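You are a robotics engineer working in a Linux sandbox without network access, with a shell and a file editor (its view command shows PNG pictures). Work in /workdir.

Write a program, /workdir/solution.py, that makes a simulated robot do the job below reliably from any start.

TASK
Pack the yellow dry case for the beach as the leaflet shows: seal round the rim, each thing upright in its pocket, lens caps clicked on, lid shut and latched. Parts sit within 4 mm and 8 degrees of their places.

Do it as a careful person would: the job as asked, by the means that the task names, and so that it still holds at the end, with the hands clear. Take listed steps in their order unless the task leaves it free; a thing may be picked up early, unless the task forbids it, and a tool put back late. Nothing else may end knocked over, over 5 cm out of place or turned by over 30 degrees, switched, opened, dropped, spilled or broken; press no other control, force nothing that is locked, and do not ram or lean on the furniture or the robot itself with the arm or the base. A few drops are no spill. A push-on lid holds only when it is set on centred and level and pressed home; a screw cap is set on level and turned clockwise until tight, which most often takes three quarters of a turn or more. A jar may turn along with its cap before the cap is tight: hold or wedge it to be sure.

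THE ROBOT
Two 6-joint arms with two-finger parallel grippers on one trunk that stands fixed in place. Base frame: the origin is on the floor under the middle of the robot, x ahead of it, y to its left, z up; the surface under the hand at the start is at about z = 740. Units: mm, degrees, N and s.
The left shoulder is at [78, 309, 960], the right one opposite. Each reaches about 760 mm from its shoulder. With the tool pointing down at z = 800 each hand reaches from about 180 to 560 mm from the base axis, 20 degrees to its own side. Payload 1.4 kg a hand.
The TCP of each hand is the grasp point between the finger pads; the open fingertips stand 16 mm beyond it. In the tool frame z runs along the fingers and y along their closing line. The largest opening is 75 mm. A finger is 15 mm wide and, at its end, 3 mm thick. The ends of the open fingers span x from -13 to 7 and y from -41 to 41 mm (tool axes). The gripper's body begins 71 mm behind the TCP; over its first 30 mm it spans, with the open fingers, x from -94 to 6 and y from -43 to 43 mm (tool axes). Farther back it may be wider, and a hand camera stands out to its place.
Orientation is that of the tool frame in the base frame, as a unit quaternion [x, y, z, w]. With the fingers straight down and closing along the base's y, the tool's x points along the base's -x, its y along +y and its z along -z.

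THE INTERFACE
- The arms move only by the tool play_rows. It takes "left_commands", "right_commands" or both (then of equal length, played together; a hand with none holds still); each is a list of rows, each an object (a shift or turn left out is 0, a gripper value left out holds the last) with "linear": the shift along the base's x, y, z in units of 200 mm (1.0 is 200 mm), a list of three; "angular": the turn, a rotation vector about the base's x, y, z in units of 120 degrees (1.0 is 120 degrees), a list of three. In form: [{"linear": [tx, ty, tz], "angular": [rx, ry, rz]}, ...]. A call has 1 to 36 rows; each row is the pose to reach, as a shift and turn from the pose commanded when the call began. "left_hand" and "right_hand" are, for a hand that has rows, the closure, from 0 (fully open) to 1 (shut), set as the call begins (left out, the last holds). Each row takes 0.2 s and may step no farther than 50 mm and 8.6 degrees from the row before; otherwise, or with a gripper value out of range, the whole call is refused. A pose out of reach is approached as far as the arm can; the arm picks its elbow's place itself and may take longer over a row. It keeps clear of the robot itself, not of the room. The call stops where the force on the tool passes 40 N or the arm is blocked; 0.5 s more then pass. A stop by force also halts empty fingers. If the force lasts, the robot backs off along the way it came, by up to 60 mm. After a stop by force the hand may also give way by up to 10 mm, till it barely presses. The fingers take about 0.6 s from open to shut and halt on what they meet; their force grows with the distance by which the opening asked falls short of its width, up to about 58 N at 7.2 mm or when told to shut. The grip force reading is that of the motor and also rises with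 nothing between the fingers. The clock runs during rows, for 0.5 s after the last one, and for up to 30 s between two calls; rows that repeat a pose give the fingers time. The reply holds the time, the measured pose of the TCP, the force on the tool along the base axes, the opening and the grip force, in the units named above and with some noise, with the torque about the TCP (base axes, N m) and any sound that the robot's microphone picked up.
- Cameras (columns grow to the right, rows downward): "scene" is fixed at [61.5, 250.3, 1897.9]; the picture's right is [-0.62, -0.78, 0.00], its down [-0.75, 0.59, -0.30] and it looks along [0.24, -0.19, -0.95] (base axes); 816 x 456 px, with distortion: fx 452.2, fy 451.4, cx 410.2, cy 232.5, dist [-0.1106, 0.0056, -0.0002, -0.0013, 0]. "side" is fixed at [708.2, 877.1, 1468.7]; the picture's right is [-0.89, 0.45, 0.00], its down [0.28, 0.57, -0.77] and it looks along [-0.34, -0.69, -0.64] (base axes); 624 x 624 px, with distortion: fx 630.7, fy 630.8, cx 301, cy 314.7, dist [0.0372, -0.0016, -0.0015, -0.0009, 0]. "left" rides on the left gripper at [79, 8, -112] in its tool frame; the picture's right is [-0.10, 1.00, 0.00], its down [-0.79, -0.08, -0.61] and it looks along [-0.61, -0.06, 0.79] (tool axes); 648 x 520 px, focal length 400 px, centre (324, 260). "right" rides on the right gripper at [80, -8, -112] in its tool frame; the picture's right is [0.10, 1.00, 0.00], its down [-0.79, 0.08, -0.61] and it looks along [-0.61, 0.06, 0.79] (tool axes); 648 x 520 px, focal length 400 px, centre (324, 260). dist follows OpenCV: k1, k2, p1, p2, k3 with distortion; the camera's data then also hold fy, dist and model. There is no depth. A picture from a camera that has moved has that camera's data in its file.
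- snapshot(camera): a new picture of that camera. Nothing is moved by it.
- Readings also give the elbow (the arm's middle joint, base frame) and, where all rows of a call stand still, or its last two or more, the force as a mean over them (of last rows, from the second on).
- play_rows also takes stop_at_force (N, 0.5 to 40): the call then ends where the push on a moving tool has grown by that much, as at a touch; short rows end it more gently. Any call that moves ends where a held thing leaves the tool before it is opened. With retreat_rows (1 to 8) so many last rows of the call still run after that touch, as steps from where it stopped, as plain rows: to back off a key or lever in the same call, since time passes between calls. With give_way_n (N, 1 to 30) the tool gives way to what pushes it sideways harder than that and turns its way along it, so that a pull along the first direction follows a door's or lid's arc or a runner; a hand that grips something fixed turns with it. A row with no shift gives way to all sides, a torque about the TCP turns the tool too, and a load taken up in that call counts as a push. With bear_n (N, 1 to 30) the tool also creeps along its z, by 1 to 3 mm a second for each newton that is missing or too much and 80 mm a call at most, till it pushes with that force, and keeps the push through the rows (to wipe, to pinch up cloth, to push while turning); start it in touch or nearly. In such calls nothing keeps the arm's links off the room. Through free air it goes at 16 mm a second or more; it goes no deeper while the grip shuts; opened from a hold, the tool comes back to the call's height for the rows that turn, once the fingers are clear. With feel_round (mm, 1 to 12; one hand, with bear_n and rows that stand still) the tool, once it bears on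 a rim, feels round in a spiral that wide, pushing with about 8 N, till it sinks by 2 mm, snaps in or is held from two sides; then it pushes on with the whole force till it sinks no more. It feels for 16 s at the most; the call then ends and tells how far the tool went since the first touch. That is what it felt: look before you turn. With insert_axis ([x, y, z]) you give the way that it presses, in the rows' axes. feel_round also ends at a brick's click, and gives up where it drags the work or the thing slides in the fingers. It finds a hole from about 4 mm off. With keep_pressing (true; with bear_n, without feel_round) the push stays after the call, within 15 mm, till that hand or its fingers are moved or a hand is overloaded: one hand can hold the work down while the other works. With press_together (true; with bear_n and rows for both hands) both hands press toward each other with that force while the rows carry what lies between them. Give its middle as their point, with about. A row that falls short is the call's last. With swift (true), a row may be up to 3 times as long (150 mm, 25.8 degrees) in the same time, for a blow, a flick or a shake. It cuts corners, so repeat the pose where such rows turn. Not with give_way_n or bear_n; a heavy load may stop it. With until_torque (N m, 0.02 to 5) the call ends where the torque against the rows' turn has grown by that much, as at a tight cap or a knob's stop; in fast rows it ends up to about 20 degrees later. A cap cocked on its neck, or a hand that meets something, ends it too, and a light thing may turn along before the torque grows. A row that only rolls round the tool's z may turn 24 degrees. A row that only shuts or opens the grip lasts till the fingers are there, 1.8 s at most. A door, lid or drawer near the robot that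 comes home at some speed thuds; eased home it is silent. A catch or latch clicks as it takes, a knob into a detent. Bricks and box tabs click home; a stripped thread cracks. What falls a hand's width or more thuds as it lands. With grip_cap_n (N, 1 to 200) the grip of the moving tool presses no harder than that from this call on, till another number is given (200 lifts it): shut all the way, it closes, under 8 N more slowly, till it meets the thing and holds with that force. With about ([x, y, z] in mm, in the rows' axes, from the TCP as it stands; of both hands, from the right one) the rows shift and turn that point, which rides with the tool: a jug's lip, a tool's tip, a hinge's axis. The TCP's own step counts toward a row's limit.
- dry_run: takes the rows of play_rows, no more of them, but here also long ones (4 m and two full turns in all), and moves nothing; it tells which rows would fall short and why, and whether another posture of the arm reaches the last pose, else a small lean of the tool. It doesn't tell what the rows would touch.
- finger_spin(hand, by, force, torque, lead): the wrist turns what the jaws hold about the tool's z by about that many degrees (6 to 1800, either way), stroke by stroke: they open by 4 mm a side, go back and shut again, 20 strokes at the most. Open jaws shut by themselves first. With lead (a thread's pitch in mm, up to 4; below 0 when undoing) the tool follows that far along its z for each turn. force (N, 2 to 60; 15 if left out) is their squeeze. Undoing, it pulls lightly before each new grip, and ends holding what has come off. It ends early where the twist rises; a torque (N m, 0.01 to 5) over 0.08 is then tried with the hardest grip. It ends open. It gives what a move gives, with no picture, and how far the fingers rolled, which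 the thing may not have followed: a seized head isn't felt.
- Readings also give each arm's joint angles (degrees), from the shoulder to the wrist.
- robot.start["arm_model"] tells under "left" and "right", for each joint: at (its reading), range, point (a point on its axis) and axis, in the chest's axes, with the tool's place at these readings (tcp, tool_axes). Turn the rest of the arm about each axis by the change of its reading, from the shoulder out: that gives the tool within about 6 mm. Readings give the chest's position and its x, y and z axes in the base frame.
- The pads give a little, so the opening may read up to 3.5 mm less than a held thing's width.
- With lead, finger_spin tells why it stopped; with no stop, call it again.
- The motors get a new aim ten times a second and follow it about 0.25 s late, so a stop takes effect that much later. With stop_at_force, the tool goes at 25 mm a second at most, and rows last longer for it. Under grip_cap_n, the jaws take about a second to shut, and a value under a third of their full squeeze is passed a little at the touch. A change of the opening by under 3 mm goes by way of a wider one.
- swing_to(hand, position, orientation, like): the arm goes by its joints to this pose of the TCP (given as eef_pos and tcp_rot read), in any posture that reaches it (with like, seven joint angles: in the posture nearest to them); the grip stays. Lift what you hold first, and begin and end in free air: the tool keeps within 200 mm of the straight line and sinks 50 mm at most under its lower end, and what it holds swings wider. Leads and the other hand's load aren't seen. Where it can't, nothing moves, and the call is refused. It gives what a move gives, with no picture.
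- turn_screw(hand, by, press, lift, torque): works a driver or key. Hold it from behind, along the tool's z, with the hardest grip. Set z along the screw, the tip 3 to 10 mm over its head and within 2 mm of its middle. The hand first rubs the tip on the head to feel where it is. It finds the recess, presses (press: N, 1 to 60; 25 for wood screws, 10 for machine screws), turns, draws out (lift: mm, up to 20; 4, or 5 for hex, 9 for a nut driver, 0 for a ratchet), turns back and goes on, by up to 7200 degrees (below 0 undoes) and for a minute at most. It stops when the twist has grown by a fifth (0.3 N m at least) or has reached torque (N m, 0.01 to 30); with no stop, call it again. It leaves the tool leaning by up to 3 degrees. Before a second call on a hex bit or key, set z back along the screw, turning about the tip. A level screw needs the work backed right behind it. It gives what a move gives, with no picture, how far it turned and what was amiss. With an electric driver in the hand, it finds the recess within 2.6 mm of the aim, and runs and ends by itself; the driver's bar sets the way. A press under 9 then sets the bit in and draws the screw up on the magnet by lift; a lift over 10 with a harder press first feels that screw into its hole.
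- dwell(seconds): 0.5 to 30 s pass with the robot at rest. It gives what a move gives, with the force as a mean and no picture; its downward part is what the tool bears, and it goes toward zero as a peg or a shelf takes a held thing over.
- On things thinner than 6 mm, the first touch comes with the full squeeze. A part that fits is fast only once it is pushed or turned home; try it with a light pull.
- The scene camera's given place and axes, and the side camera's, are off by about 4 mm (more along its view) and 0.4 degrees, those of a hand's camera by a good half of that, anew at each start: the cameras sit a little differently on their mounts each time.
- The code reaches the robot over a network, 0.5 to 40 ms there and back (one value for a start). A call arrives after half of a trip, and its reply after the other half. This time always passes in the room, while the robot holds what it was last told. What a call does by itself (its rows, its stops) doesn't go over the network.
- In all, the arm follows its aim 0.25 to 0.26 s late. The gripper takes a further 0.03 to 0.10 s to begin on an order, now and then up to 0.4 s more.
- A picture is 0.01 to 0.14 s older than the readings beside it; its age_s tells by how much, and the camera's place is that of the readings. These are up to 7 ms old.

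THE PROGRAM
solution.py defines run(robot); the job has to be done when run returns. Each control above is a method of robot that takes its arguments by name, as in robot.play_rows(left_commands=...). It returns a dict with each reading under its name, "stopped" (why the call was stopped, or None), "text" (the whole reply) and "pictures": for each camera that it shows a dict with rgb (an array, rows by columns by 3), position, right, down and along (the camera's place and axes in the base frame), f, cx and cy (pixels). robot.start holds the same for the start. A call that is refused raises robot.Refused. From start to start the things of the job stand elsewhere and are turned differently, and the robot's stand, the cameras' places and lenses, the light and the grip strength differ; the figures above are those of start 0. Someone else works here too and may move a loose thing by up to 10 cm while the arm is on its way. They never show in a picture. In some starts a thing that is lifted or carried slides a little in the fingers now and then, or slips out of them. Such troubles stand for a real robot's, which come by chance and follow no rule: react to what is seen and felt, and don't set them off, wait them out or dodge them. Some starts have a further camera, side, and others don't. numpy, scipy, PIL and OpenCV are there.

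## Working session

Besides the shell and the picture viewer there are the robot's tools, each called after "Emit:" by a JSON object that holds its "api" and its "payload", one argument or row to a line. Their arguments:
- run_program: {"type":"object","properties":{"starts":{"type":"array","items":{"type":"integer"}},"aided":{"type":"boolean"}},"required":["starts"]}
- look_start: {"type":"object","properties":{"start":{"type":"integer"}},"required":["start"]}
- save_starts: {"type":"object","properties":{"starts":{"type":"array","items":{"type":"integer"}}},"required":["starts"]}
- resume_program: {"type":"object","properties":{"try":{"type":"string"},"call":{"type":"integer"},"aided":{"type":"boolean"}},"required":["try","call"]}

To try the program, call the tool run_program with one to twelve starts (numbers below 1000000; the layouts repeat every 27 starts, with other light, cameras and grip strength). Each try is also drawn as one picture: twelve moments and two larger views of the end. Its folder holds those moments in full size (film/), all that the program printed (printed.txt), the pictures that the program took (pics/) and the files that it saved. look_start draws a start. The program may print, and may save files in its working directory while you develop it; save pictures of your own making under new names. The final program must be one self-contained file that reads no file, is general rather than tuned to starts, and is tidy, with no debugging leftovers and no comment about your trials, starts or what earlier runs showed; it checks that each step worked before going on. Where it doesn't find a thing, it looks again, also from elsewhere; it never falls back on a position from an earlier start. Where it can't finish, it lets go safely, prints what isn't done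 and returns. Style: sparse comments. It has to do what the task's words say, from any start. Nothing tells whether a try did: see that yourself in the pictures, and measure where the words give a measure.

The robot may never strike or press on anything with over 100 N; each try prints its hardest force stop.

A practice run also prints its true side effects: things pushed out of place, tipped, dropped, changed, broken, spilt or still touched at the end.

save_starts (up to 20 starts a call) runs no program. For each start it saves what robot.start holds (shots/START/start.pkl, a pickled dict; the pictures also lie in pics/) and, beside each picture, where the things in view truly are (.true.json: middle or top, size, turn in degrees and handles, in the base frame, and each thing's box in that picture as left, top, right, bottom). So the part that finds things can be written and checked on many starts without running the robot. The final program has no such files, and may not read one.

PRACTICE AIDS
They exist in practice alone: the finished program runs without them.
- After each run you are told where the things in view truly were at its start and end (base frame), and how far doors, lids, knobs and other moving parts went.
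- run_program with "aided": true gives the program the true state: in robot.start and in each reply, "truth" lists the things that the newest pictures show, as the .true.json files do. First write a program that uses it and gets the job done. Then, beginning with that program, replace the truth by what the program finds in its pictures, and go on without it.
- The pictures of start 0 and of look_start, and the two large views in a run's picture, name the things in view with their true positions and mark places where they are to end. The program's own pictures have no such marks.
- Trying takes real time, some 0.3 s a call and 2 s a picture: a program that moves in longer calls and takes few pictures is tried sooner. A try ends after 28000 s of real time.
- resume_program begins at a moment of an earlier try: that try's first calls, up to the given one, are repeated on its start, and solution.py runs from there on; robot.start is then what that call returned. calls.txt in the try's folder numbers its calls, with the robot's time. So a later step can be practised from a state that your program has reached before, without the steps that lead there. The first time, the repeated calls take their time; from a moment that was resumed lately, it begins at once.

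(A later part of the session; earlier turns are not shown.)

Emit:
{"api": "run_program", "payload": {
  "starts": [27,28,30,32,36,40,41,42,43,44,45,47],
  "aided": true
}}

```text
start 27: the program ran to its end; ended at 1350 s after 653 calls; force stops 0; side effects: none; picture: runs/025_start27/film.png
truly, at the start (base frame, mm): dry case middle [398.0, 46.0, 766.0], turned -91.0 degrees; wide lens middle [245.0, 548.0, 767.0], turned 92.0 degrees; macro lens middle [226.0, 334.0, 771.0], turned 72.0 degrees; spare phone middle [454.0, -234.0, 779.0], turned -86.0 degrees; camera card middle [402.0, -197.0, 762.0], turned -86.0 degrees; camera card middle [408.0, -277.0, 762.0], turned -86.0 degrees; orange power bank middle [305.0, -352.0, 769.0], turned -176.0 degrees; spare battery middle [236.0, -144.0, 766.0], turned -131.0 degrees; spare battery middle [314.0, -295.0, 766.0], turned -33.0 degrees; spare battery middle [235.0, -210.0, 766.0], turned -91.0 degrees; pocket card reader middle [337.0, -180.0, 763.0], turned -18.0 degrees; silica gel canister middle [253.0, -292.0, 763.0], turned 80.0 degrees; case seal middle [451.0, 449.0, 746.0], turned -96.0 degrees; large lens cap middle [207.0, 452.0, 746.0], turned -17.0 degrees; small lens cap middle [212.0, 246.0, 746.0], turned 169.0 degrees; right dry case latch middle [271.0, -19.0, 769.0], turned to 65.0 degrees (shut 0.0, open 65.0)
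truly, at the end (base frame, mm): dry case middle [398.0, 45.0, 766.0], turned -91.0 degrees; wide lens middle [440.0, 130.0, 779.0], turned -33.0 degrees; macro lens middle [360.0, 130.0, 783.0], turned -77.0 degrees; spare phone middle [453.0, 5.0, 785.0], turned -91.0 degrees; camera card middle [372.0, -52.0, 779.0], turned -91.0 degrees; camera card middle [339.0, -51.0, 779.0], turned -91.0 degrees; orange power bank middle [410.0, 29.0, 781.0], turned -91.0 degrees; spare battery middle [355.0, 43.0, 778.0], turned -91.0 degrees; spare battery middle [354.0, 16.0, 778.0], turned -91.0 degrees; spare battery middle [355.0, 73.0, 778.0], turned -91.0 degrees; pocket card reader middle [352.0, -16.0, 775.0], turned -91.0 degrees; silica gel canister middle [408.0, -52.0, 775.0], turned 169.0 degrees; case seal middle [398.0, 45.0, 782.0], turned -91.0 degrees; large lens cap middle [440.0, 130.0, 806.0], turned 108.0 degrees; small lens cap middle [360.0, 130.0, 814.0], turned -147.0 degrees; left dry case latch middle [274.0, 116.0, 769.0], turned to 65.0 degrees (shut 0.0, open 65.0)
truly, parts that move: right dry case latch turns from 0 (shut) to 65 (open) degrees: 65 at the start, 65 to 65 on the way, 65 at the end; left dry case latch turns from 0 (shut) to 65 (open) degrees: 65 at the start, 65 to 65 on the way, 65 at the end; dry case lid turns from 0 (shut) to 122 (open) degrees: 122 at the start, 122 to 122 on the way, 122 at the end

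start 28: the program ran to its end; ended at 313 s after 137 calls; force stops 0; side effects: none; picture: runs/025_start28/film.png
truly, at the start (base frame, mm): dry case middle [517.0, 50.0, 766.0], turned -90.0 degrees; wide lens middle [369.0, 388.0, 767.0], turned -86.0 degrees; macro lens middle [386.0, 308.0, 771.0], turned -125.0 degrees; spare phone middle [604.0, -253.0, 779.0], turned -87.0 degrees; camera card middle [552.0, -215.0, 762.0], turned -87.0 degrees; camera card middle [556.0, -295.0, 762.0], turned -87.0 degrees; orange power bank middle [533.0, -126.0, 769.0], turned -180.0 degrees; spare battery middle [395.0, -397.0, 766.0], turned 116.0 degrees; spare battery middle [341.0, -105.0, 766.0], turned 61.0 degrees; spare battery middle [736.0, -115.0, 766.0], turned -14.0 degrees; pocket card reader middle [342.0, -255.0, 763.0], turned -151.0 degrees; silica gel canister middle [479.0, -221.0, 763.0], turned 0.0 degrees; case seal middle [657.0, 388.0, 746.0], turned -159.0 degrees; large lens cap middle [422.0, 619.0, 746.0], turned -66.0 degrees; small lens cap middle [369.0, 222.0, 746.0], turned 103.0 degrees; left dry case latch middle [392.0, 118.0, 769.0], turned to 65.0 degrees (shut 0.0, open 65.0)
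truly, at the end (base frame, mm): dry case middle [517.0, 50.0, 766.0], turned -90.0 degrees; wide lens middle [558.0, 135.0, 779.0], turned -116.0 degrees; macro lens middle [489.0, 136.0, 795.0], turned 157.0 degrees; spare phone middle [604.0, -253.0, 779.0], turned -87.0 degrees; camera card middle [552.0, -215.0, 762.0], turned -87.0 degrees; camera card middle [556.0, -295.0, 762.0], turned -87.0 degrees; orange power bank middle [533.0, -126.0, 769.0], turned -180.0 degrees; spare battery middle [395.0, -397.0, 766.0], turned 116.0 degrees; spare battery middle [341.0, -105.0, 766.0], turned 61.0 degrees; spare battery middle [736.0, -115.0, 766.0], turned -14.0 degrees; pocket card reader middle [342.0, -255.0, 763.0], turned -151.0 degrees; silica gel canister middle [479.0, -221.0, 763.0], turned 0.0 degrees; case seal middle [551.0, 77.0, 803.0], turned 102.0 degrees; large lens cap middle [422.0, 619.0, 746.0], turned -66.0 degrees; small lens cap middle [369.0, 222.0, 746.0], turned 103.0 degrees; left dry case latch middle [392.0, 118.0, 769.0], turned to 65.0 degrees (shut 0.0, open 65.0)
truly, parts that move: left dry case latch turns from 0 (shut) to 65 (open) degrees: 65 at the start, 65 to 65 on the way, 65 at the end; dry case lid turns from 0 (shut) to 122 (open) degrees: 122 at the start, 122 to 122 on the way, 122 at the end; right dry case latch turns from 0 (shut) to 65 (open) degrees: 65 at the start, 65 to 65 on the way, 65 at the end
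SKIP the seal is not to be found
SKIP the macro lens is not to be found

start 30: the program ran to its end; ended at 860 s after 413 calls; force stops 0; side effects: none; picture: runs/025_start30/film.png
truly, at the start (base frame, mm): dry case middle [557.0, 212.0, 766.0], turned -44.0 degrees; wide lens middle [330.0, 779.0, 767.0], turned -23.0 degrees; macro lens middle [348.0, 440.0, 771.0], turned -178.0 degrees; spare phone middle [553.0, -142.0, 779.0], turned -109.0 degrees; camera card middle [519.0, -88.0, 762.0], turned -109.0 degrees; camera card middle [493.0, -164.0, 762.0], turned -109.0 degrees; orange power bank middle [395.0, -224.0, 769.0], turned 3.0 degrees; spare battery middle [407.0, -47.0, 766.0], turned 21.0 degrees; spare battery middle [342.0, -284.0, 766.0], turned -133.0 degrees; spare battery middle [547.0, -13.0, 766.0], turned 110.0 degrees; pocket card reader middle [283.0, 270.0, 763.0], turned -45.0 degrees; silica gel canister middle [404.0, -133.0, 763.0], turned -100.0 degrees; case seal middle [589.0, 637.0, 746.0], turned -52.0 degrees; large lens cap middle [342.0, 540.0, 746.0], turned -13.0 degrees; small lens cap middle [328.0, 356.0, 746.0], turned -47.0 degrees; left dry case latch middle [422.0, 169.0, 769.0], turned to 65.0 degrees (shut 0.0, open 65.0)
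truly, at the end (base frame, mm): dry case middle [557.0, 212.0, 766.0], turned -44.0 degrees; wide lens middle [524.0, 299.0, 779.0], turned -20.0 degrees; macro lens middle [469.0, 242.0, 783.0], turned 136.0 degrees; spare phone middle [624.0, 226.0, 785.0], turned -44.0 degrees; camera card middle [517.0, -88.0, 762.0], turned -108.0 degrees; camera card middle [492.0, -164.0, 762.0], turned -108.0 degrees; orange power bank middle [578.0, 209.0, 781.0], turned -44.0 degrees; spare battery middle [469.0, 10.0, 758.0], turned 61.0 degrees; spare battery middle [342.0, -284.0, 766.0], turned -133.0 degrees; spare battery middle [509.0, 199.0, 778.0], turned 136.0 degrees; pocket card reader middle [283.0, 270.0, 763.0], turned -45.0 degrees; silica gel canister middle [404.0, -133.0, 763.0], turned -100.0 degrees; case seal middle [557.0, 212.0, 782.0], turned -44.0 degrees; large lens cap middle [524.0, 299.0, 806.0], turned -55.0 degrees; small lens cap middle [469.0, 242.0, 814.0], turned -32.0 degrees; left dry case latch middle [422.0, 169.0, 769.0], turned to 65.0 degrees (shut 0.0, open 65.0)
truly, parts that move: left dry case latch turns from 0 (shut) to 65 (open) degrees: 65 at the start, 65 to 65 on the way, 65 at the end; dry case lid turns from 0 (shut) to 122 (open) degrees: 122 at the start, 122 to 122 on the way, 122 at the end; right dry case latch turns from 0 (shut) to 65 (open) degrees: 65 at the start, 65 to 65 on the way, 65 at the end

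start 32: the program ran to its end; ended at 1206 s after 530 calls; force stops 0; side effects: none; picture: runs/025_start32/film.png
truly, at the start (base frame, mm): dry case middle [467.0, 100.0, 766.0], turned -90.0 degrees; wide lens middle [309.0, 238.0, 767.0], turned 27.0 degrees; macro lens middle [339.0, 532.0, 771.0], turned 90.0 degrees; spare phone middle [601.0, -167.0, 779.0], turned -111.0 degrees; camera card middle [568.0, -112.0, 762.0], turned -111.0 degrees; camera card middle [540.0, -187.0, 762.0], turned -111.0 degrees; orange power bank middle [475.0, -132.0, 769.0], turned -83.0 degrees; spare battery middle [336.0, -274.0, 766.0], turned -139.0 degrees; spare battery middle [285.0, 158.0, 766.0], turned 92.0 degrees; spare battery middle [527.0, -341.0, 766.0], turned -147.0 degrees; pocket card reader middle [298.0, -180.0, 763.0], turned 179.0 degrees; silica gel canister middle [438.0, -273.0, 763.0], turned -104.0 degrees; case seal middle [571.0, 443.0, 746.0], turned 33.0 degrees; large lens cap middle [307.0, 633.0, 746.0], turned 161.0 degrees; small lens cap middle [302.0, -2.0, 746.0], turned -17.0 degrees; left dry case latch middle [342.0, 168.0, 769.0], turned to 65.0 degrees (shut 0.0, open 65.0)
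truly, at the end (base frame, mm): dry case middle [468.0, 100.0, 766.0], turned -90.0 degrees; wide lens middle [507.0, 184.0, 779.0], turned -62.0 degrees; macro lens middle [427.0, 185.0, 783.0], turned -3.0 degrees; spare phone middle [664.0, -183.0, 744.0], turned -125.0 degrees; camera card middle [563.0, -109.0, 762.0], turned -111.0 degrees; camera card middle [534.0, -183.0, 762.0], turned -111.0 degrees; orange power bank middle [480.0, 84.0, 781.0], turned -90.0 degrees; spare battery middle [423.0, 99.0, 778.0], turned -90.0 degrees; spare battery middle [286.0, 249.0, 749.0], turned -162.0 degrees; spare battery middle [423.0, 70.0, 778.0], turned -90.0 degrees; pocket card reader middle [298.0, -180.0, 763.0], turned 179.0 degrees; silica gel canister middle [421.0, -204.0, 752.0], turned -119.0 degrees; case seal middle [468.0, 100.0, 782.0], turned 90.0 degrees; large lens cap middle [507.0, 184.0, 806.0], turned -67.0 degrees; small lens cap middle [427.0, 185.0, 814.0], turned 24.0 degrees; left dry case latch middle [342.0, 168.0, 769.0], turned to 65.0 degrees (shut 0.0, open 65.0)
truly, parts that move: left dry case latch turns from 0 (shut) to 65 (open) degrees: 65 at the start, 65 to 65 on the way, 65 at the end; dry case lid turns from 0 (shut) to 122 (open) degrees: 122 at the start, 89.5 to 122 on the way, 122 at the end; right dry case latch turns from 0 (shut) to 65 (open) degrees: 65 at the start, 65 to 65 on the way, 65 at the end
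SKIP no hand can bring the phone to its place
SKIP the battery is not to be found
SKIP the canister is not to be found

start 36: the program ran to its end; ended at 327 s after 138 calls; force stops 0; side effects: none; picture: runs/025_start36/film.png
truly, at the start (base frame, mm): dry case middle [542.0, 171.0, 766.0], turned -81.0 degrees; wide lens middle [403.0, 689.0, 767.0], turned -151.0 degrees; macro lens middle [436.0, 392.0, 771.0], turned 102.0 degrees; spare phone middle [627.0, -77.0, 779.0], turned -63.0 degrees; camera card middle [564.0, -64.0, 762.0], turned -63.0 degrees; orange power bank middle [439.0, -319.0, 769.0], turned 124.0 degrees; spare battery middle [375.0, 24.0, 766.0], turned 110.0 degrees; spare battery middle [383.0, -210.0, 766.0], turned 22.0 degrees; spare battery middle [516.0, -226.0, 766.0], turned 168.0 degrees; pocket card reader middle [375.0, -145.0, 763.0], turned 124.0 degrees; silica gel canister middle [424.0, -35.0, 763.0], turned -55.0 degrees; case seal middle [693.0, 557.0, 746.0], turned -73.0 degrees; large lens cap middle [478.0, 490.0, 746.0], turned -127.0 degrees; small lens cap middle [391.0, 530.0, 746.0], turned 160.0 degrees; left dry case latch middle [408.0, 220.0, 769.0], turned to 65.0 degrees (shut 0.0, open 65.0); right dry case latch middle [429.0, 86.0, 769.0], turned to 65.0 degrees (shut 0.0, open 65.0)
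truly, at the end (base frame, mm): dry case middle [542.0, 172.0, 766.0], turned -82.0 degrees; wide lens middle [569.0, 259.0, 779.0], turned 173.0 degrees; macro lens middle [492.0, 237.0, 795.0], turned 17.0 degrees; spare phone middle [627.0, -77.0, 779.0], turned -63.0 degrees; camera card middle [564.0, -64.0, 762.0], turned -63.0 degrees; camera card middle [600.0, -135.0, 762.0], turned -63.0 degrees; orange power bank middle [439.0, -319.0, 769.0], turned 124.0 degrees; spare battery middle [375.0, 24.0, 766.0], turned 110.0 degrees; spare battery middle [383.0, -210.0, 766.0], turned 22.0 degrees; spare battery middle [516.0, -226.0, 766.0], turned 168.0 degrees; pocket card reader middle [375.0, -145.0, 763.0], turned 124.0 degrees; silica gel canister middle [424.0, -35.0, 763.0], turned -55.0 degrees; case seal middle [543.0, 171.0, 782.0], turned -81.0 degrees; large lens cap middle [478.0, 490.0, 746.0], turned -127.0 degrees; small lens cap middle [391.0, 530.0, 746.0], turned 160.0 degrees; left dry case latch middle [409.0, 220.0, 769.0], turned to 65.0 degrees (shut 0.0, open 65.0)
truly, parts that move: left dry case latch turns from 0 (shut) to 65 (open) degrees: 65 at the start, 65 to 65 on the way, 65 at the end; right dry case latch turns from 0 (shut) to 65 (open) degrees: 65 at the start, 65 to 65 on the way, 65 at the end; dry case lid turns from 0 (shut) to 122 (open) degrees: 122 at the start, 122 to 122 on the way, 122 at the end
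SKIP the macro lens is not to be found

start 40: the program ran to its end; ended at 1424 s after 680 calls; force stops 0; side effects: none; picture: runs/025_start40/film.png
truly, at the start (base frame, mm): dry case middle [414.0, -35.0, 766.0], turned -76.0 degrees; wide lens middle [266.0, 447.0, 767.0], turned 62.0 degrees; macro lens middle [224.0, 24.0, 771.0], turned 153.0 degrees; spare phone middle [505.0, -361.0, 779.0], turned -80.0 degrees; camera card middle [449.0, -330.0, 762.0], turned -80.0 degrees; camera card middle [463.0, -409.0, 762.0], turned -80.0 degrees; orange power bank middle [360.0, -454.0, 769.0], turned 57.0 degrees; spare battery middle [273.0, -236.0, 766.0], turned 88.0 degrees; spare battery middle [337.0, -242.0, 766.0], turned -98.0 degrees; spare battery middle [334.0, -377.0, 766.0], turned -85.0 degrees; pocket card reader middle [226.0, -130.0, 763.0], turned -145.0 degrees; silica gel canister middle [242.0, -299.0, 763.0], turned -147.0 degrees; case seal middle [572.0, 350.0, 746.0], turned 48.0 degrees; large lens cap middle [337.0, 230.0, 746.0], turned -99.0 degrees; small lens cap middle [263.0, 310.0, 746.0], turned -65.0 degrees; right dry case latch middle [308.0, -131.0, 769.0], turned to 65.0 degrees (shut 0.0, open 65.0)
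truly, at the end (base frame, mm): dry case middle [414.0, -35.0, 766.0], turned -76.0 degrees; wide lens middle [433.0, 56.0, 779.0], turned 136.0 degrees; macro lens middle [355.0, 37.0, 783.0], turned 79.0 degrees; spare phone middle [477.0, -59.0, 785.0], turned -76.0 degrees; camera card middle [415.0, -135.0, 779.0], turned -77.0 degrees; camera card middle [383.0, -144.0, 779.0], turned -77.0 degrees; orange power bank middle [429.0, -48.0, 781.0], turned -76.0 degrees; spare battery middle [371.0, -47.0, 778.0], turned -76.0 degrees; spare battery middle [366.0, -20.0, 778.0], turned -76.0 degrees; spare battery middle [380.0, -76.0, 778.0], turned -77.0 degrees; pocket card reader middle [386.0, -107.0, 775.0], turned -76.0 degrees; silica gel canister middle [376.0, -201.0, 752.0], turned -69.0 degrees; case seal middle [414.0, -35.0, 782.0], turned -76.0 degrees; large lens cap middle [433.0, 56.0, 806.0], turned 81.0 degrees; small lens cap middle [355.0, 37.0, 814.0], turned -121.0 degrees; right dry case latch middle [308.0, -131.0, 769.0], turned to 65.0 degrees (shut 0.0, open 65.0)
truly, parts that move: right dry case latch turns from 0 (shut) to 65 (open) degrees: 65 at the start, 65 to 65 on the way, 65 at the end; left dry case latch turns from 0 (shut) to 65 (open) degrees: 65 at the start, 65 to 65 on the way, 65 at the end; dry case lid turns from 0 (shut) to 122 (open) degrees: 122 at the start, 122 to 122 on the way, 122 at the end
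SKIP the canister does not stay in its place

start 41: the program ran to its end; ended at 299 s after 121 calls; force stops 0; side effects: none; picture: runs/025_start41/film.png
truly, at the start (base frame, mm): dry case middle [390.0, 49.0, 766.0], turned -91.0 degrees; wide lens middle [363.0, 601.0, 767.0], turned 63.0 degrees; macro lens middle [197.0, 82.0, 771.0], turned 81.0 degrees; spare phone middle [434.0, -258.0, 779.0], turned -85.0 degrees; camera card middle [381.0, -223.0, 762.0], turned -85.0 degrees; camera card middle [388.0, -303.0, 762.0], turned -85.0 degrees; orange power bank middle [278.0, -167.0, 769.0], turned -11.0 degrees; spare battery middle [273.0, -358.0, 766.0], turned 20.0 degrees; spare battery middle [214.0, -94.0, 766.0], turned 39.0 degrees; spare battery middle [389.0, -410.0, 766.0], turned -138.0 degrees; pocket card reader middle [209.0, -429.0, 763.0], turned 12.0 degrees; silica gel canister middle [507.0, -307.0, 763.0], turned -92.0 degrees; case seal middle [543.0, 430.0, 746.0], turned 174.0 degrees; large lens cap middle [385.0, 267.0, 746.0], turned 119.0 degrees; small lens cap middle [242.0, 352.0, 746.0], turned -35.0 degrees; left dry case latch middle [265.0, 118.0, 769.0], turned to 65.0 degrees (shut 0.0, open 65.0)
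truly, at the end (base frame, mm): dry case middle [390.0, 49.0, 766.0], turned -91.0 degrees; wide lens middle [363.0, 601.0, 767.0], turned 63.0 degrees; macro lens middle [197.0, 82.0, 771.0], turned 81.0 degrees; spare phone middle [434.0, -258.0, 779.0], turned -85.0 degrees; camera card middle [381.0, -223.0, 762.0], turned -85.0 degrees; camera card middle [388.0, -303.0, 762.0], turned -85.0 degrees; orange power bank middle [278.0, -167.0, 769.0], turned -11.0 degrees; spare battery middle [273.0, -358.0, 766.0], turned 20.0 degrees; spare battery middle [214.0, -94.0, 766.0], turned 39.0 degrees; spare battery middle [389.0, -410.0, 766.0], turned -138.0 degrees; pocket card reader middle [209.0, -429.0, 763.0], turned 12.0 degrees; silica gel canister middle [507.0, -307.0, 763.0], turned -92.0 degrees; case seal middle [543.0, 430.0, 746.0], turned 174.0 degrees; large lens cap middle [385.0, 267.0, 746.0], turned 119.0 degrees; small lens cap middle [242.0, 352.0, 746.0], turned -35.0 degrees; left dry case latch middle [265.0, 118.0, 769.0], turned to 65.0 degrees (shut 0.0, open 65.0)
truly, parts that move: left dry case latch turns from 0 (shut) to 65 (open) degrees: 65 at the start, 65 to 65 on the way, 65 at the end; right dry case latch turns from 0 (shut) to 65 (open) degrees: 65 at the start, 65 to 65 on the way, 65 at the end; dry case lid turns from 0 (shut) to 122 (open) degrees: 122 at the start, 122 to 122 on the way, 122 at the end
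Stopped: the wide lens is not to be found. Not done: seal, wide lens, macro lens, large cap, small cap, power bank, phone, battery, battery, battery, canister, card reader, card, card, lid, latch, latch.

start 42: the program ran to its end; ended at 957 s after 480 calls; force stops 0; side effects: none; picture: runs/025_start42/film.png
truly, at the start (base frame, mm): dry case middle [386.0, -11.0, 766.0], turned -92.0 degrees; wide lens middle [315.0, 393.0, 767.0], turned -90.0 degrees; macro lens middle [475.0, 190.0, 771.0], turned -28.0 degrees; spare phone middle [555.0, -267.0, 779.0], turned -101.0 degrees; camera card middle [514.0, -218.0, 762.0], turned -101.0 degrees; camera card middle [499.0, -297.0, 762.0], turned -101.0 degrees; orange power bank middle [551.0, -451.0, 769.0], turned -161.0 degrees; spare battery middle [280.0, -401.0, 766.0], turned -90.0 degrees; spare battery middle [357.0, -344.0, 766.0], turned 93.0 degrees; spare battery middle [320.0, -205.0, 766.0], turned -69.0 degrees; pocket card reader middle [252.0, -215.0, 763.0], turned 51.0 degrees; silica gel canister middle [415.0, -204.0, 763.0], turned -41.0 degrees; case seal middle [590.0, 368.0, 746.0], turned -8.0 degrees; large lens cap middle [296.0, 296.0, 746.0], turned -98.0 degrees; small lens cap middle [285.0, 191.0, 746.0], turned 73.0 degrees; left dry case latch middle [264.0, 62.0, 769.0], turned to 65.0 degrees (shut 0.0, open 65.0)
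truly, at the end (base frame, mm): dry case middle [386.0, -11.0, 766.0], turned -92.0 degrees; wide lens middle [428.0, 71.0, 779.0], turned 178.0 degrees; macro lens middle [348.0, 75.0, 783.0], turned -120.0 degrees; spare phone middle [440.0, -52.0, 785.0], turned -92.0 degrees; camera card middle [513.0, -218.0, 762.0], turned -101.0 degrees; camera card middle [497.0, -297.0, 762.0], turned -101.0 degrees; orange power bank middle [397.0, -29.0, 781.0], turned -93.0 degrees; spare battery middle [280.0, -401.0, 766.0], turned -90.0 degrees; spare battery middle [343.0, 17.0, 778.0], turned 88.0 degrees; spare battery middle [343.0, -11.0, 778.0], turned -92.0 degrees; pocket card reader middle [252.0, -215.0, 763.0], turned 51.0 degrees; silica gel canister middle [415.0, -204.0, 763.0], turned -41.0 degrees; case seal middle [386.0, -11.0, 782.0], turned -93.0 degrees; large lens cap middle [428.0, 71.0, 806.0], turned 8.0 degrees; small lens cap middle [348.0, 75.0, 814.0], turned -35.0 degrees; right dry case latch middle [258.0, -74.0, 769.0], turned to 65.0 degrees (shut 0.0, open 65.0)
truly, parts that move: left dry case latch turns from 0 (shut) to 65 (open) degrees: 65 at the start, 65 to 65 on the way, 65 at the end; right dry case latch turns from 0 (shut) to 65 (open) degrees: 65 at the start, 65 to 65 on the way, 65 at the end; dry case lid turns from 0 (shut) to 122 (open) degrees: 122 at the start, 122 to 122 on the way, 122 at the end

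start 43: the program ran to its end; ended at 987 s after 509 calls; force stops 0; side effects: none; picture: runs/025_start43/film.png
truly, at the start (base frame, mm): dry case middle [522.0, 114.0, 766.0], turned -88.0 degrees; wide lens middle [336.0, 538.0, 767.0], turned -62.0 degrees; macro lens middle [413.0, 421.0, 771.0], turned 69.0 degrees; spare phone middle [664.0, -213.0, 779.0], turned -99.0 degrees; camera card middle [620.0, -166.0, 762.0], turned -99.0 degrees; camera card middle [608.0, -245.0, 762.0], turned -99.0 degrees; orange power bank middle [445.0, -259.0, 769.0], turned 168.0 degrees; spare battery middle [366.0, -332.0, 766.0], turned -33.0 degrees; spare battery middle [367.0, -168.0, 766.0], turned 123.0 degrees; spare battery middle [543.0, -124.0, 766.0], turned 161.0 degrees; pocket card reader middle [636.0, -362.0, 763.0], turned -125.0 degrees; silica gel canister middle [350.0, -6.0, 763.0], turned 115.0 degrees; case seal middle [601.0, 437.0, 746.0], turned -91.0 degrees; large lens cap middle [427.0, 638.0, 746.0], turned 9.0 degrees; small lens cap middle [357.0, 294.0, 746.0], turned 23.0 degrees; left dry case latch middle [395.0, 178.0, 769.0], turned to 65.0 degrees (shut 0.0, open 65.0)
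truly, at the end (base frame, mm): dry case middle [522.0, 114.0, 766.0], turned -88.0 degrees; wide lens middle [559.0, 199.0, 779.0], turned -166.0 degrees; macro lens middle [478.0, 197.0, 783.0], turned -20.0 degrees; spare phone middle [578.0, 79.0, 785.0], turned -88.0 degrees; camera card middle [621.0, -166.0, 762.0], turned -98.0 degrees; camera card middle [609.0, -245.0, 762.0], turned -98.0 degrees; orange power bank middle [535.0, 99.0, 781.0], turned -88.0 degrees; spare battery middle [479.0, 82.0, 778.0], turned 92.0 degrees; spare battery middle [478.0, 139.0, 778.0], turned 92.0 degrees; spare battery middle [480.0, 112.0, 778.0], turned -88.0 degrees; pocket card reader middle [481.0, 51.0, 775.0], turned -87.0 degrees; silica gel canister middle [537.0, 16.0, 775.0], turned 87.0 degrees; case seal middle [523.0, 115.0, 782.0], turned -88.0 degrees; large lens cap middle [559.0, 199.0, 806.0], turned -20.0 degrees; small lens cap middle [478.0, 197.0, 814.0], turned -111.0 degrees; left dry case latch middle [395.0, 178.0, 769.0], turned to 65.0 degrees (shut 0.0, open 65.0)
truly, parts that move: left dry case latch turns from 0 (shut) to 65 (open) degrees: 65 at the start, 65 to 65 on the way, 65 at the end; right dry case latch turns from 0 (shut) to 65 (open) degrees: 65 at the start, 65 to 65 on the way, 65 at the end; dry case lid turns from 0 (shut) to 122 (open) degrees: 122 at the start, 122 to 122 on the way, 122 at the end

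start 44: the program ran to its end; ended at 1100 s after 507 calls; force stops 0; side effects: dc gel on the floor; picture: runs/025_start44/film.png
truly, at the start (base frame, mm): dry case middle [417.0, 200.0, 766.0], turned -90.0 degrees; wide lens middle [276.0, 629.0, 767.0], turned 102.0 degrees; macro lens middle [339.0, 387.0, 771.0], turned 136.0 degrees; spare phone middle [568.0, -126.0, 779.0], turned -87.0 degrees; camera card middle [516.0, -89.0, 762.0], turned -87.0 degrees; camera card middle [520.0, -168.0, 762.0], turned -87.0 degrees; orange power bank middle [403.0, -19.0, 769.0], turned 106.0 degrees; spare battery middle [501.0, 22.0, 766.0], turned 72.0 degrees; spare battery middle [267.0, -204.0, 766.0], turned 44.0 degrees; spare battery middle [375.0, -170.0, 766.0], turned -82.0 degrees; pocket card reader middle [444.0, -198.0, 763.0], turned -86.0 degrees; silica gel canister middle [332.0, -22.0, 763.0], turned 141.0 degrees; case seal middle [597.0, 590.0, 746.0], turned 81.0 degrees; large lens cap middle [408.0, 652.0, 746.0], turned 113.0 degrees; small lens cap middle [225.0, 248.0, 746.0], turned -145.0 degrees; left dry case latch middle [292.0, 268.0, 769.0], turned to 65.0 degrees (shut 0.0, open 65.0)
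truly, at the end (base frame, mm): dry case middle [418.0, 200.0, 766.0], turned -90.0 degrees; wide lens middle [457.0, 284.0, 779.0], turned 27.0 degrees; macro lens middle [378.0, 285.0, 783.0], turned 47.0 degrees; spare phone middle [473.0, 161.0, 785.0], turned -90.0 degrees; camera card middle [516.0, -89.0, 762.0], turned -87.0 degrees; camera card middle [520.0, -169.0, 762.0], turned -87.0 degrees; orange power bank middle [429.0, 184.0, 781.0], turned 91.0 degrees; spare battery middle [431.0, 5.0, 749.0], turned 26.0 degrees; spare battery middle [267.0, -204.0, 766.0], turned 44.0 degrees; spare battery middle [375.0, 168.0, 778.0], turned -90.0 degrees; pocket card reader middle [374.0, 139.0, 775.0], turned -90.0 degrees; silica gel canister middle [394.0, -79.0, 12.0], turned 125.0 degrees; case seal middle [418.0, 199.0, 782.0], turned 90.0 degrees; large lens cap middle [457.0, 284.0, 806.0], turned -126.0 degrees; small lens cap middle [378.0, 285.0, 814.0], turned 78.0 degrees; left dry case latch middle [293.0, 268.0, 769.0], turned to 65.0 degrees (shut 0.0, open 65.0)
truly, parts that move: left dry case latch turns from 0 (shut) to 65 (open) degrees: 65 at the start, 65 to 65 on the way, 65 at the end; dry case lid turns from 0 (shut) to 122 (open) degrees: 122 at the start, 90.8 to 122 on the way, 122 at the end; right dry case latch turns from 0 (shut) to 65 (open) degrees: 65 at the start, 65 to 65 on the way, 65 at the end
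SKIP the battery is not to be found
SKIP the battery is not to be found
SKIP no hand can bring the canister to its place

start 45: the program ran to its end; ended at 1287 s after 602 calls; force stops 0; side effects: none; picture: runs/025_start45/film.png
truly, at the start (base frame, mm): dry case middle [466.0, 30.0, 766.0], turned -2.0 degrees; wide lens middle [283.0, 358.0, 767.0], turned -41.0 degrees; macro lens middle [289.0, 199.0, 771.0], turned -40.0 degrees; spare phone middle [548.0, -245.0, 779.0], turned -71.0 degrees; camera card middle [487.0, -223.0, 762.0], turned -71.0 degrees; camera card middle [514.0, -299.0, 762.0], turned -71.0 degrees; orange power bank middle [408.0, -271.0, 769.0], turned -67.0 degrees; spare battery middle [310.0, -405.0, 766.0], turned -88.0 degrees; spare battery middle [244.0, -257.0, 766.0], turned -111.0 degrees; spare battery middle [276.0, -75.0, 766.0], turned -148.0 degrees; pocket card reader middle [256.0, -482.0, 763.0], turned -4.0 degrees; silica gel canister middle [383.0, -426.0, 763.0], turned 125.0 degrees; case seal middle [512.0, 324.0, 746.0], turned 93.0 degrees; large lens cap middle [289.0, 560.0, 746.0], turned -110.0 degrees; small lens cap middle [225.0, 115.0, 746.0], turned -80.0 degrees; dry case lid middle [473.0, 209.0, 859.0], turned to 122.0 degrees (shut 0.0, open 122.0)
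truly, at the end (base frame, mm): dry case middle [466.0, 30.0, 766.0], turned -2.0 degrees; wide lens middle [383.0, 73.0, 779.0], turned -7.0 degrees; macro lens middle [381.0, -7.0, 783.0], turned -74.0 degrees; spare phone middle [505.0, 84.0, 785.0], turned -2.0 degrees; camera card middle [562.0, -30.0, 779.0], turned -2.0 degrees; camera card middle [564.0, 2.0, 779.0], turned -2.0 degrees; orange power bank middle [483.0, 42.0, 781.0], turned -2.0 degrees; spare battery middle [466.0, -14.0, 778.0], turned -2.0 degrees; spare battery middle [334.0, -221.0, 749.0], turned -45.0 degrees; spare battery middle [438.0, -12.0, 778.0], turned 178.0 degrees; pocket card reader middle [527.0, -16.0, 775.0], turned 178.0 degrees; silica gel canister middle [490.0, -548.0, 752.0], turned -107.0 degrees; case seal middle [466.0, 30.0, 782.0], turned 178.0 degrees; large lens cap middle [383.0, 73.0, 806.0], turned 96.0 degrees; small lens cap middle [381.0, -7.0, 814.0], turned -174.0 degrees; dry case lid middle [472.0, 209.0, 859.0], turned to 122.0 degrees (shut 0.0, open 122.0)
truly, parts that move: dry case lid turns from 0 (shut) to 122 (open) degrees: 122 at the start, 89.8 to 122 on the way, 122 at the end; left dry case latch turns from 0 (shut) to 65 (open) degrees: 65 at the start, 65 to 65 on the way, 65 at the end; right dry case latch turns from 0 (shut) to 65 (open) degrees: 65 at the start, 65 to 65 on the way, 65 at the end
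SKIP no hand can bring the battery to its place
SKIP the canister is not to be found

start 47: the program ran to its end; ended at 734 s after 302 calls; force stops 0; side effects: none; picture: runs/025_start47/film.png
truly, at the start (base frame, mm): dry case middle [359.0, 47.0, 766.0], turned -86.0 degrees; wide lens middle [234.0, 509.0, 767.0], turned -60.0 degrees; macro lens middle [243.0, 311.0, 771.0], turned -80.0 degrees; spare phone middle [436.0, -248.0, 779.0], turned -81.0 degrees; camera card middle [381.0, -216.0, 762.0], turned -81.0 degrees; camera card middle [393.0, -295.0, 762.0], turned -81.0 degrees; orange power bank middle [279.0, -246.0, 769.0], turned 8.0 degrees; spare battery middle [323.0, -481.0, 766.0], turned -21.0 degrees; spare battery middle [558.0, -64.0, 766.0], turned 63.0 degrees; spare battery middle [198.0, 40.0, 766.0], turned 64.0 degrees; pocket card reader middle [204.0, -92.0, 763.0], turned -139.0 degrees; silica gel canister middle [256.0, -340.0, 763.0], turned 13.0 degrees; case seal middle [552.0, 433.0, 746.0], turned 75.0 degrees; large lens cap middle [198.0, 384.0, 746.0], turned -90.0 degrees; small lens cap middle [325.0, 283.0, 746.0], turned 91.0 degrees; left dry case latch middle [230.0, 107.0, 769.0], turned to 65.0 degrees (shut 0.0, open 65.0)
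truly, at the end (base frame, mm): dry case middle [359.0, 47.0, 766.0], turned -86.0 degrees; wide lens middle [390.0, 127.0, 795.0], turned -173.0 degrees; macro lens middle [243.0, 311.0, 771.0], turned -80.0 degrees; spare phone middle [436.0, -248.0, 779.0], turned -81.0 degrees; camera card middle [381.0, -216.0, 762.0], turned -81.0 degrees; camera card middle [393.0, -295.0, 762.0], turned -81.0 degrees; orange power bank middle [279.0, -246.0, 769.0], turned 8.0 degrees; spare battery middle [323.0, -481.0, 766.0], turned -21.0 degrees; spare battery middle [558.0, -64.0, 766.0], turned 63.0 degrees; spare battery middle [198.0, 40.0, 766.0], turned 64.0 degrees; pocket card reader middle [204.0, -92.0, 763.0], turned -139.0 degrees; silica gel canister middle [256.0, -340.0, 763.0], turned 13.0 degrees; case seal middle [359.0, 47.0, 782.0], turned 94.0 degrees; large lens cap middle [198.0, 384.0, 746.0], turned -90.0 degrees; small lens cap middle [325.0, 283.0, 746.0], turned 91.0 degrees; left dry case latch middle [230.0, 107.0, 769.0], turned to 65.0 degrees (shut 0.0, open 65.0)
truly, parts that move: left dry case latch turns from 0 (shut) to 65 (open) degrees: 65 at the start, 65 to 65 on the way, 65 at the end; right dry case latch turns from 0 (shut) to 65 (open) degrees: 65 at the start, 65 to 65 on the way, 65 at the end; dry case lid turns from 0 (shut) to 122 (open) degrees: 122 at the start, 90.2 to 122 on the way, 122 at the end
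SKIP no hand can bring the wide lens to its place
```

```bash
cd /workdir; ls; wc -l src/*.py dev/*.py; ls runs | tail -20
```

```text
armerr.py
bench.py
bshow.py
cal.py
case.pkl
casedim.py
cmds.py
dev
dims.py
ed.py
faces.py
feas.py
fitcase.py
fs.py
g.sh
hf.py
ih.py
ih2.py
ih3.py
je.py
lay.py
lib.py
lsd.py
m.py
mk.py
mk2.py
mkw.py
mont.py
ov.py
pics
pm.py
res.py
runs
shots
sl.py
solution.py
src
src_v1
src_v2
src_v3
start0
sv.py
sv0.txt
sv1.txt
t.py
t2.py
   142 src/a_geom.py
   142 src/b_shapes.py
   158 src/c_plan.py
   468 src/d_vision.py
   167 src/e_arm.py
   549 src/f_world.py
   287 src/g_grasp.py
   428 src/h_pack.py
   181 src/i_close.py
    34 dev/e1.py
    26 dev/e2.py
    26 dev/e3.py
     6 dev/e4.py
    12 dev/e5.py
    21 dev/e6.py
    10 dev/e7.py
    27 dev/fault.py
    40 dev/kin0.py
    29 dev/mv0.py
    45 dev/rec.py
    12 dev/skip.py
    55 dev/vis0.py
  2865 total
023_start19
023_start2
024_start11
024_start12
024_start19
024_start6
024_start7
024_start8
025_start27
025_start28
025_start30
025_start32
025_start36
025_start40
025_start41
025_start42
025_start43
025_start44
025_start45
025_start47
```

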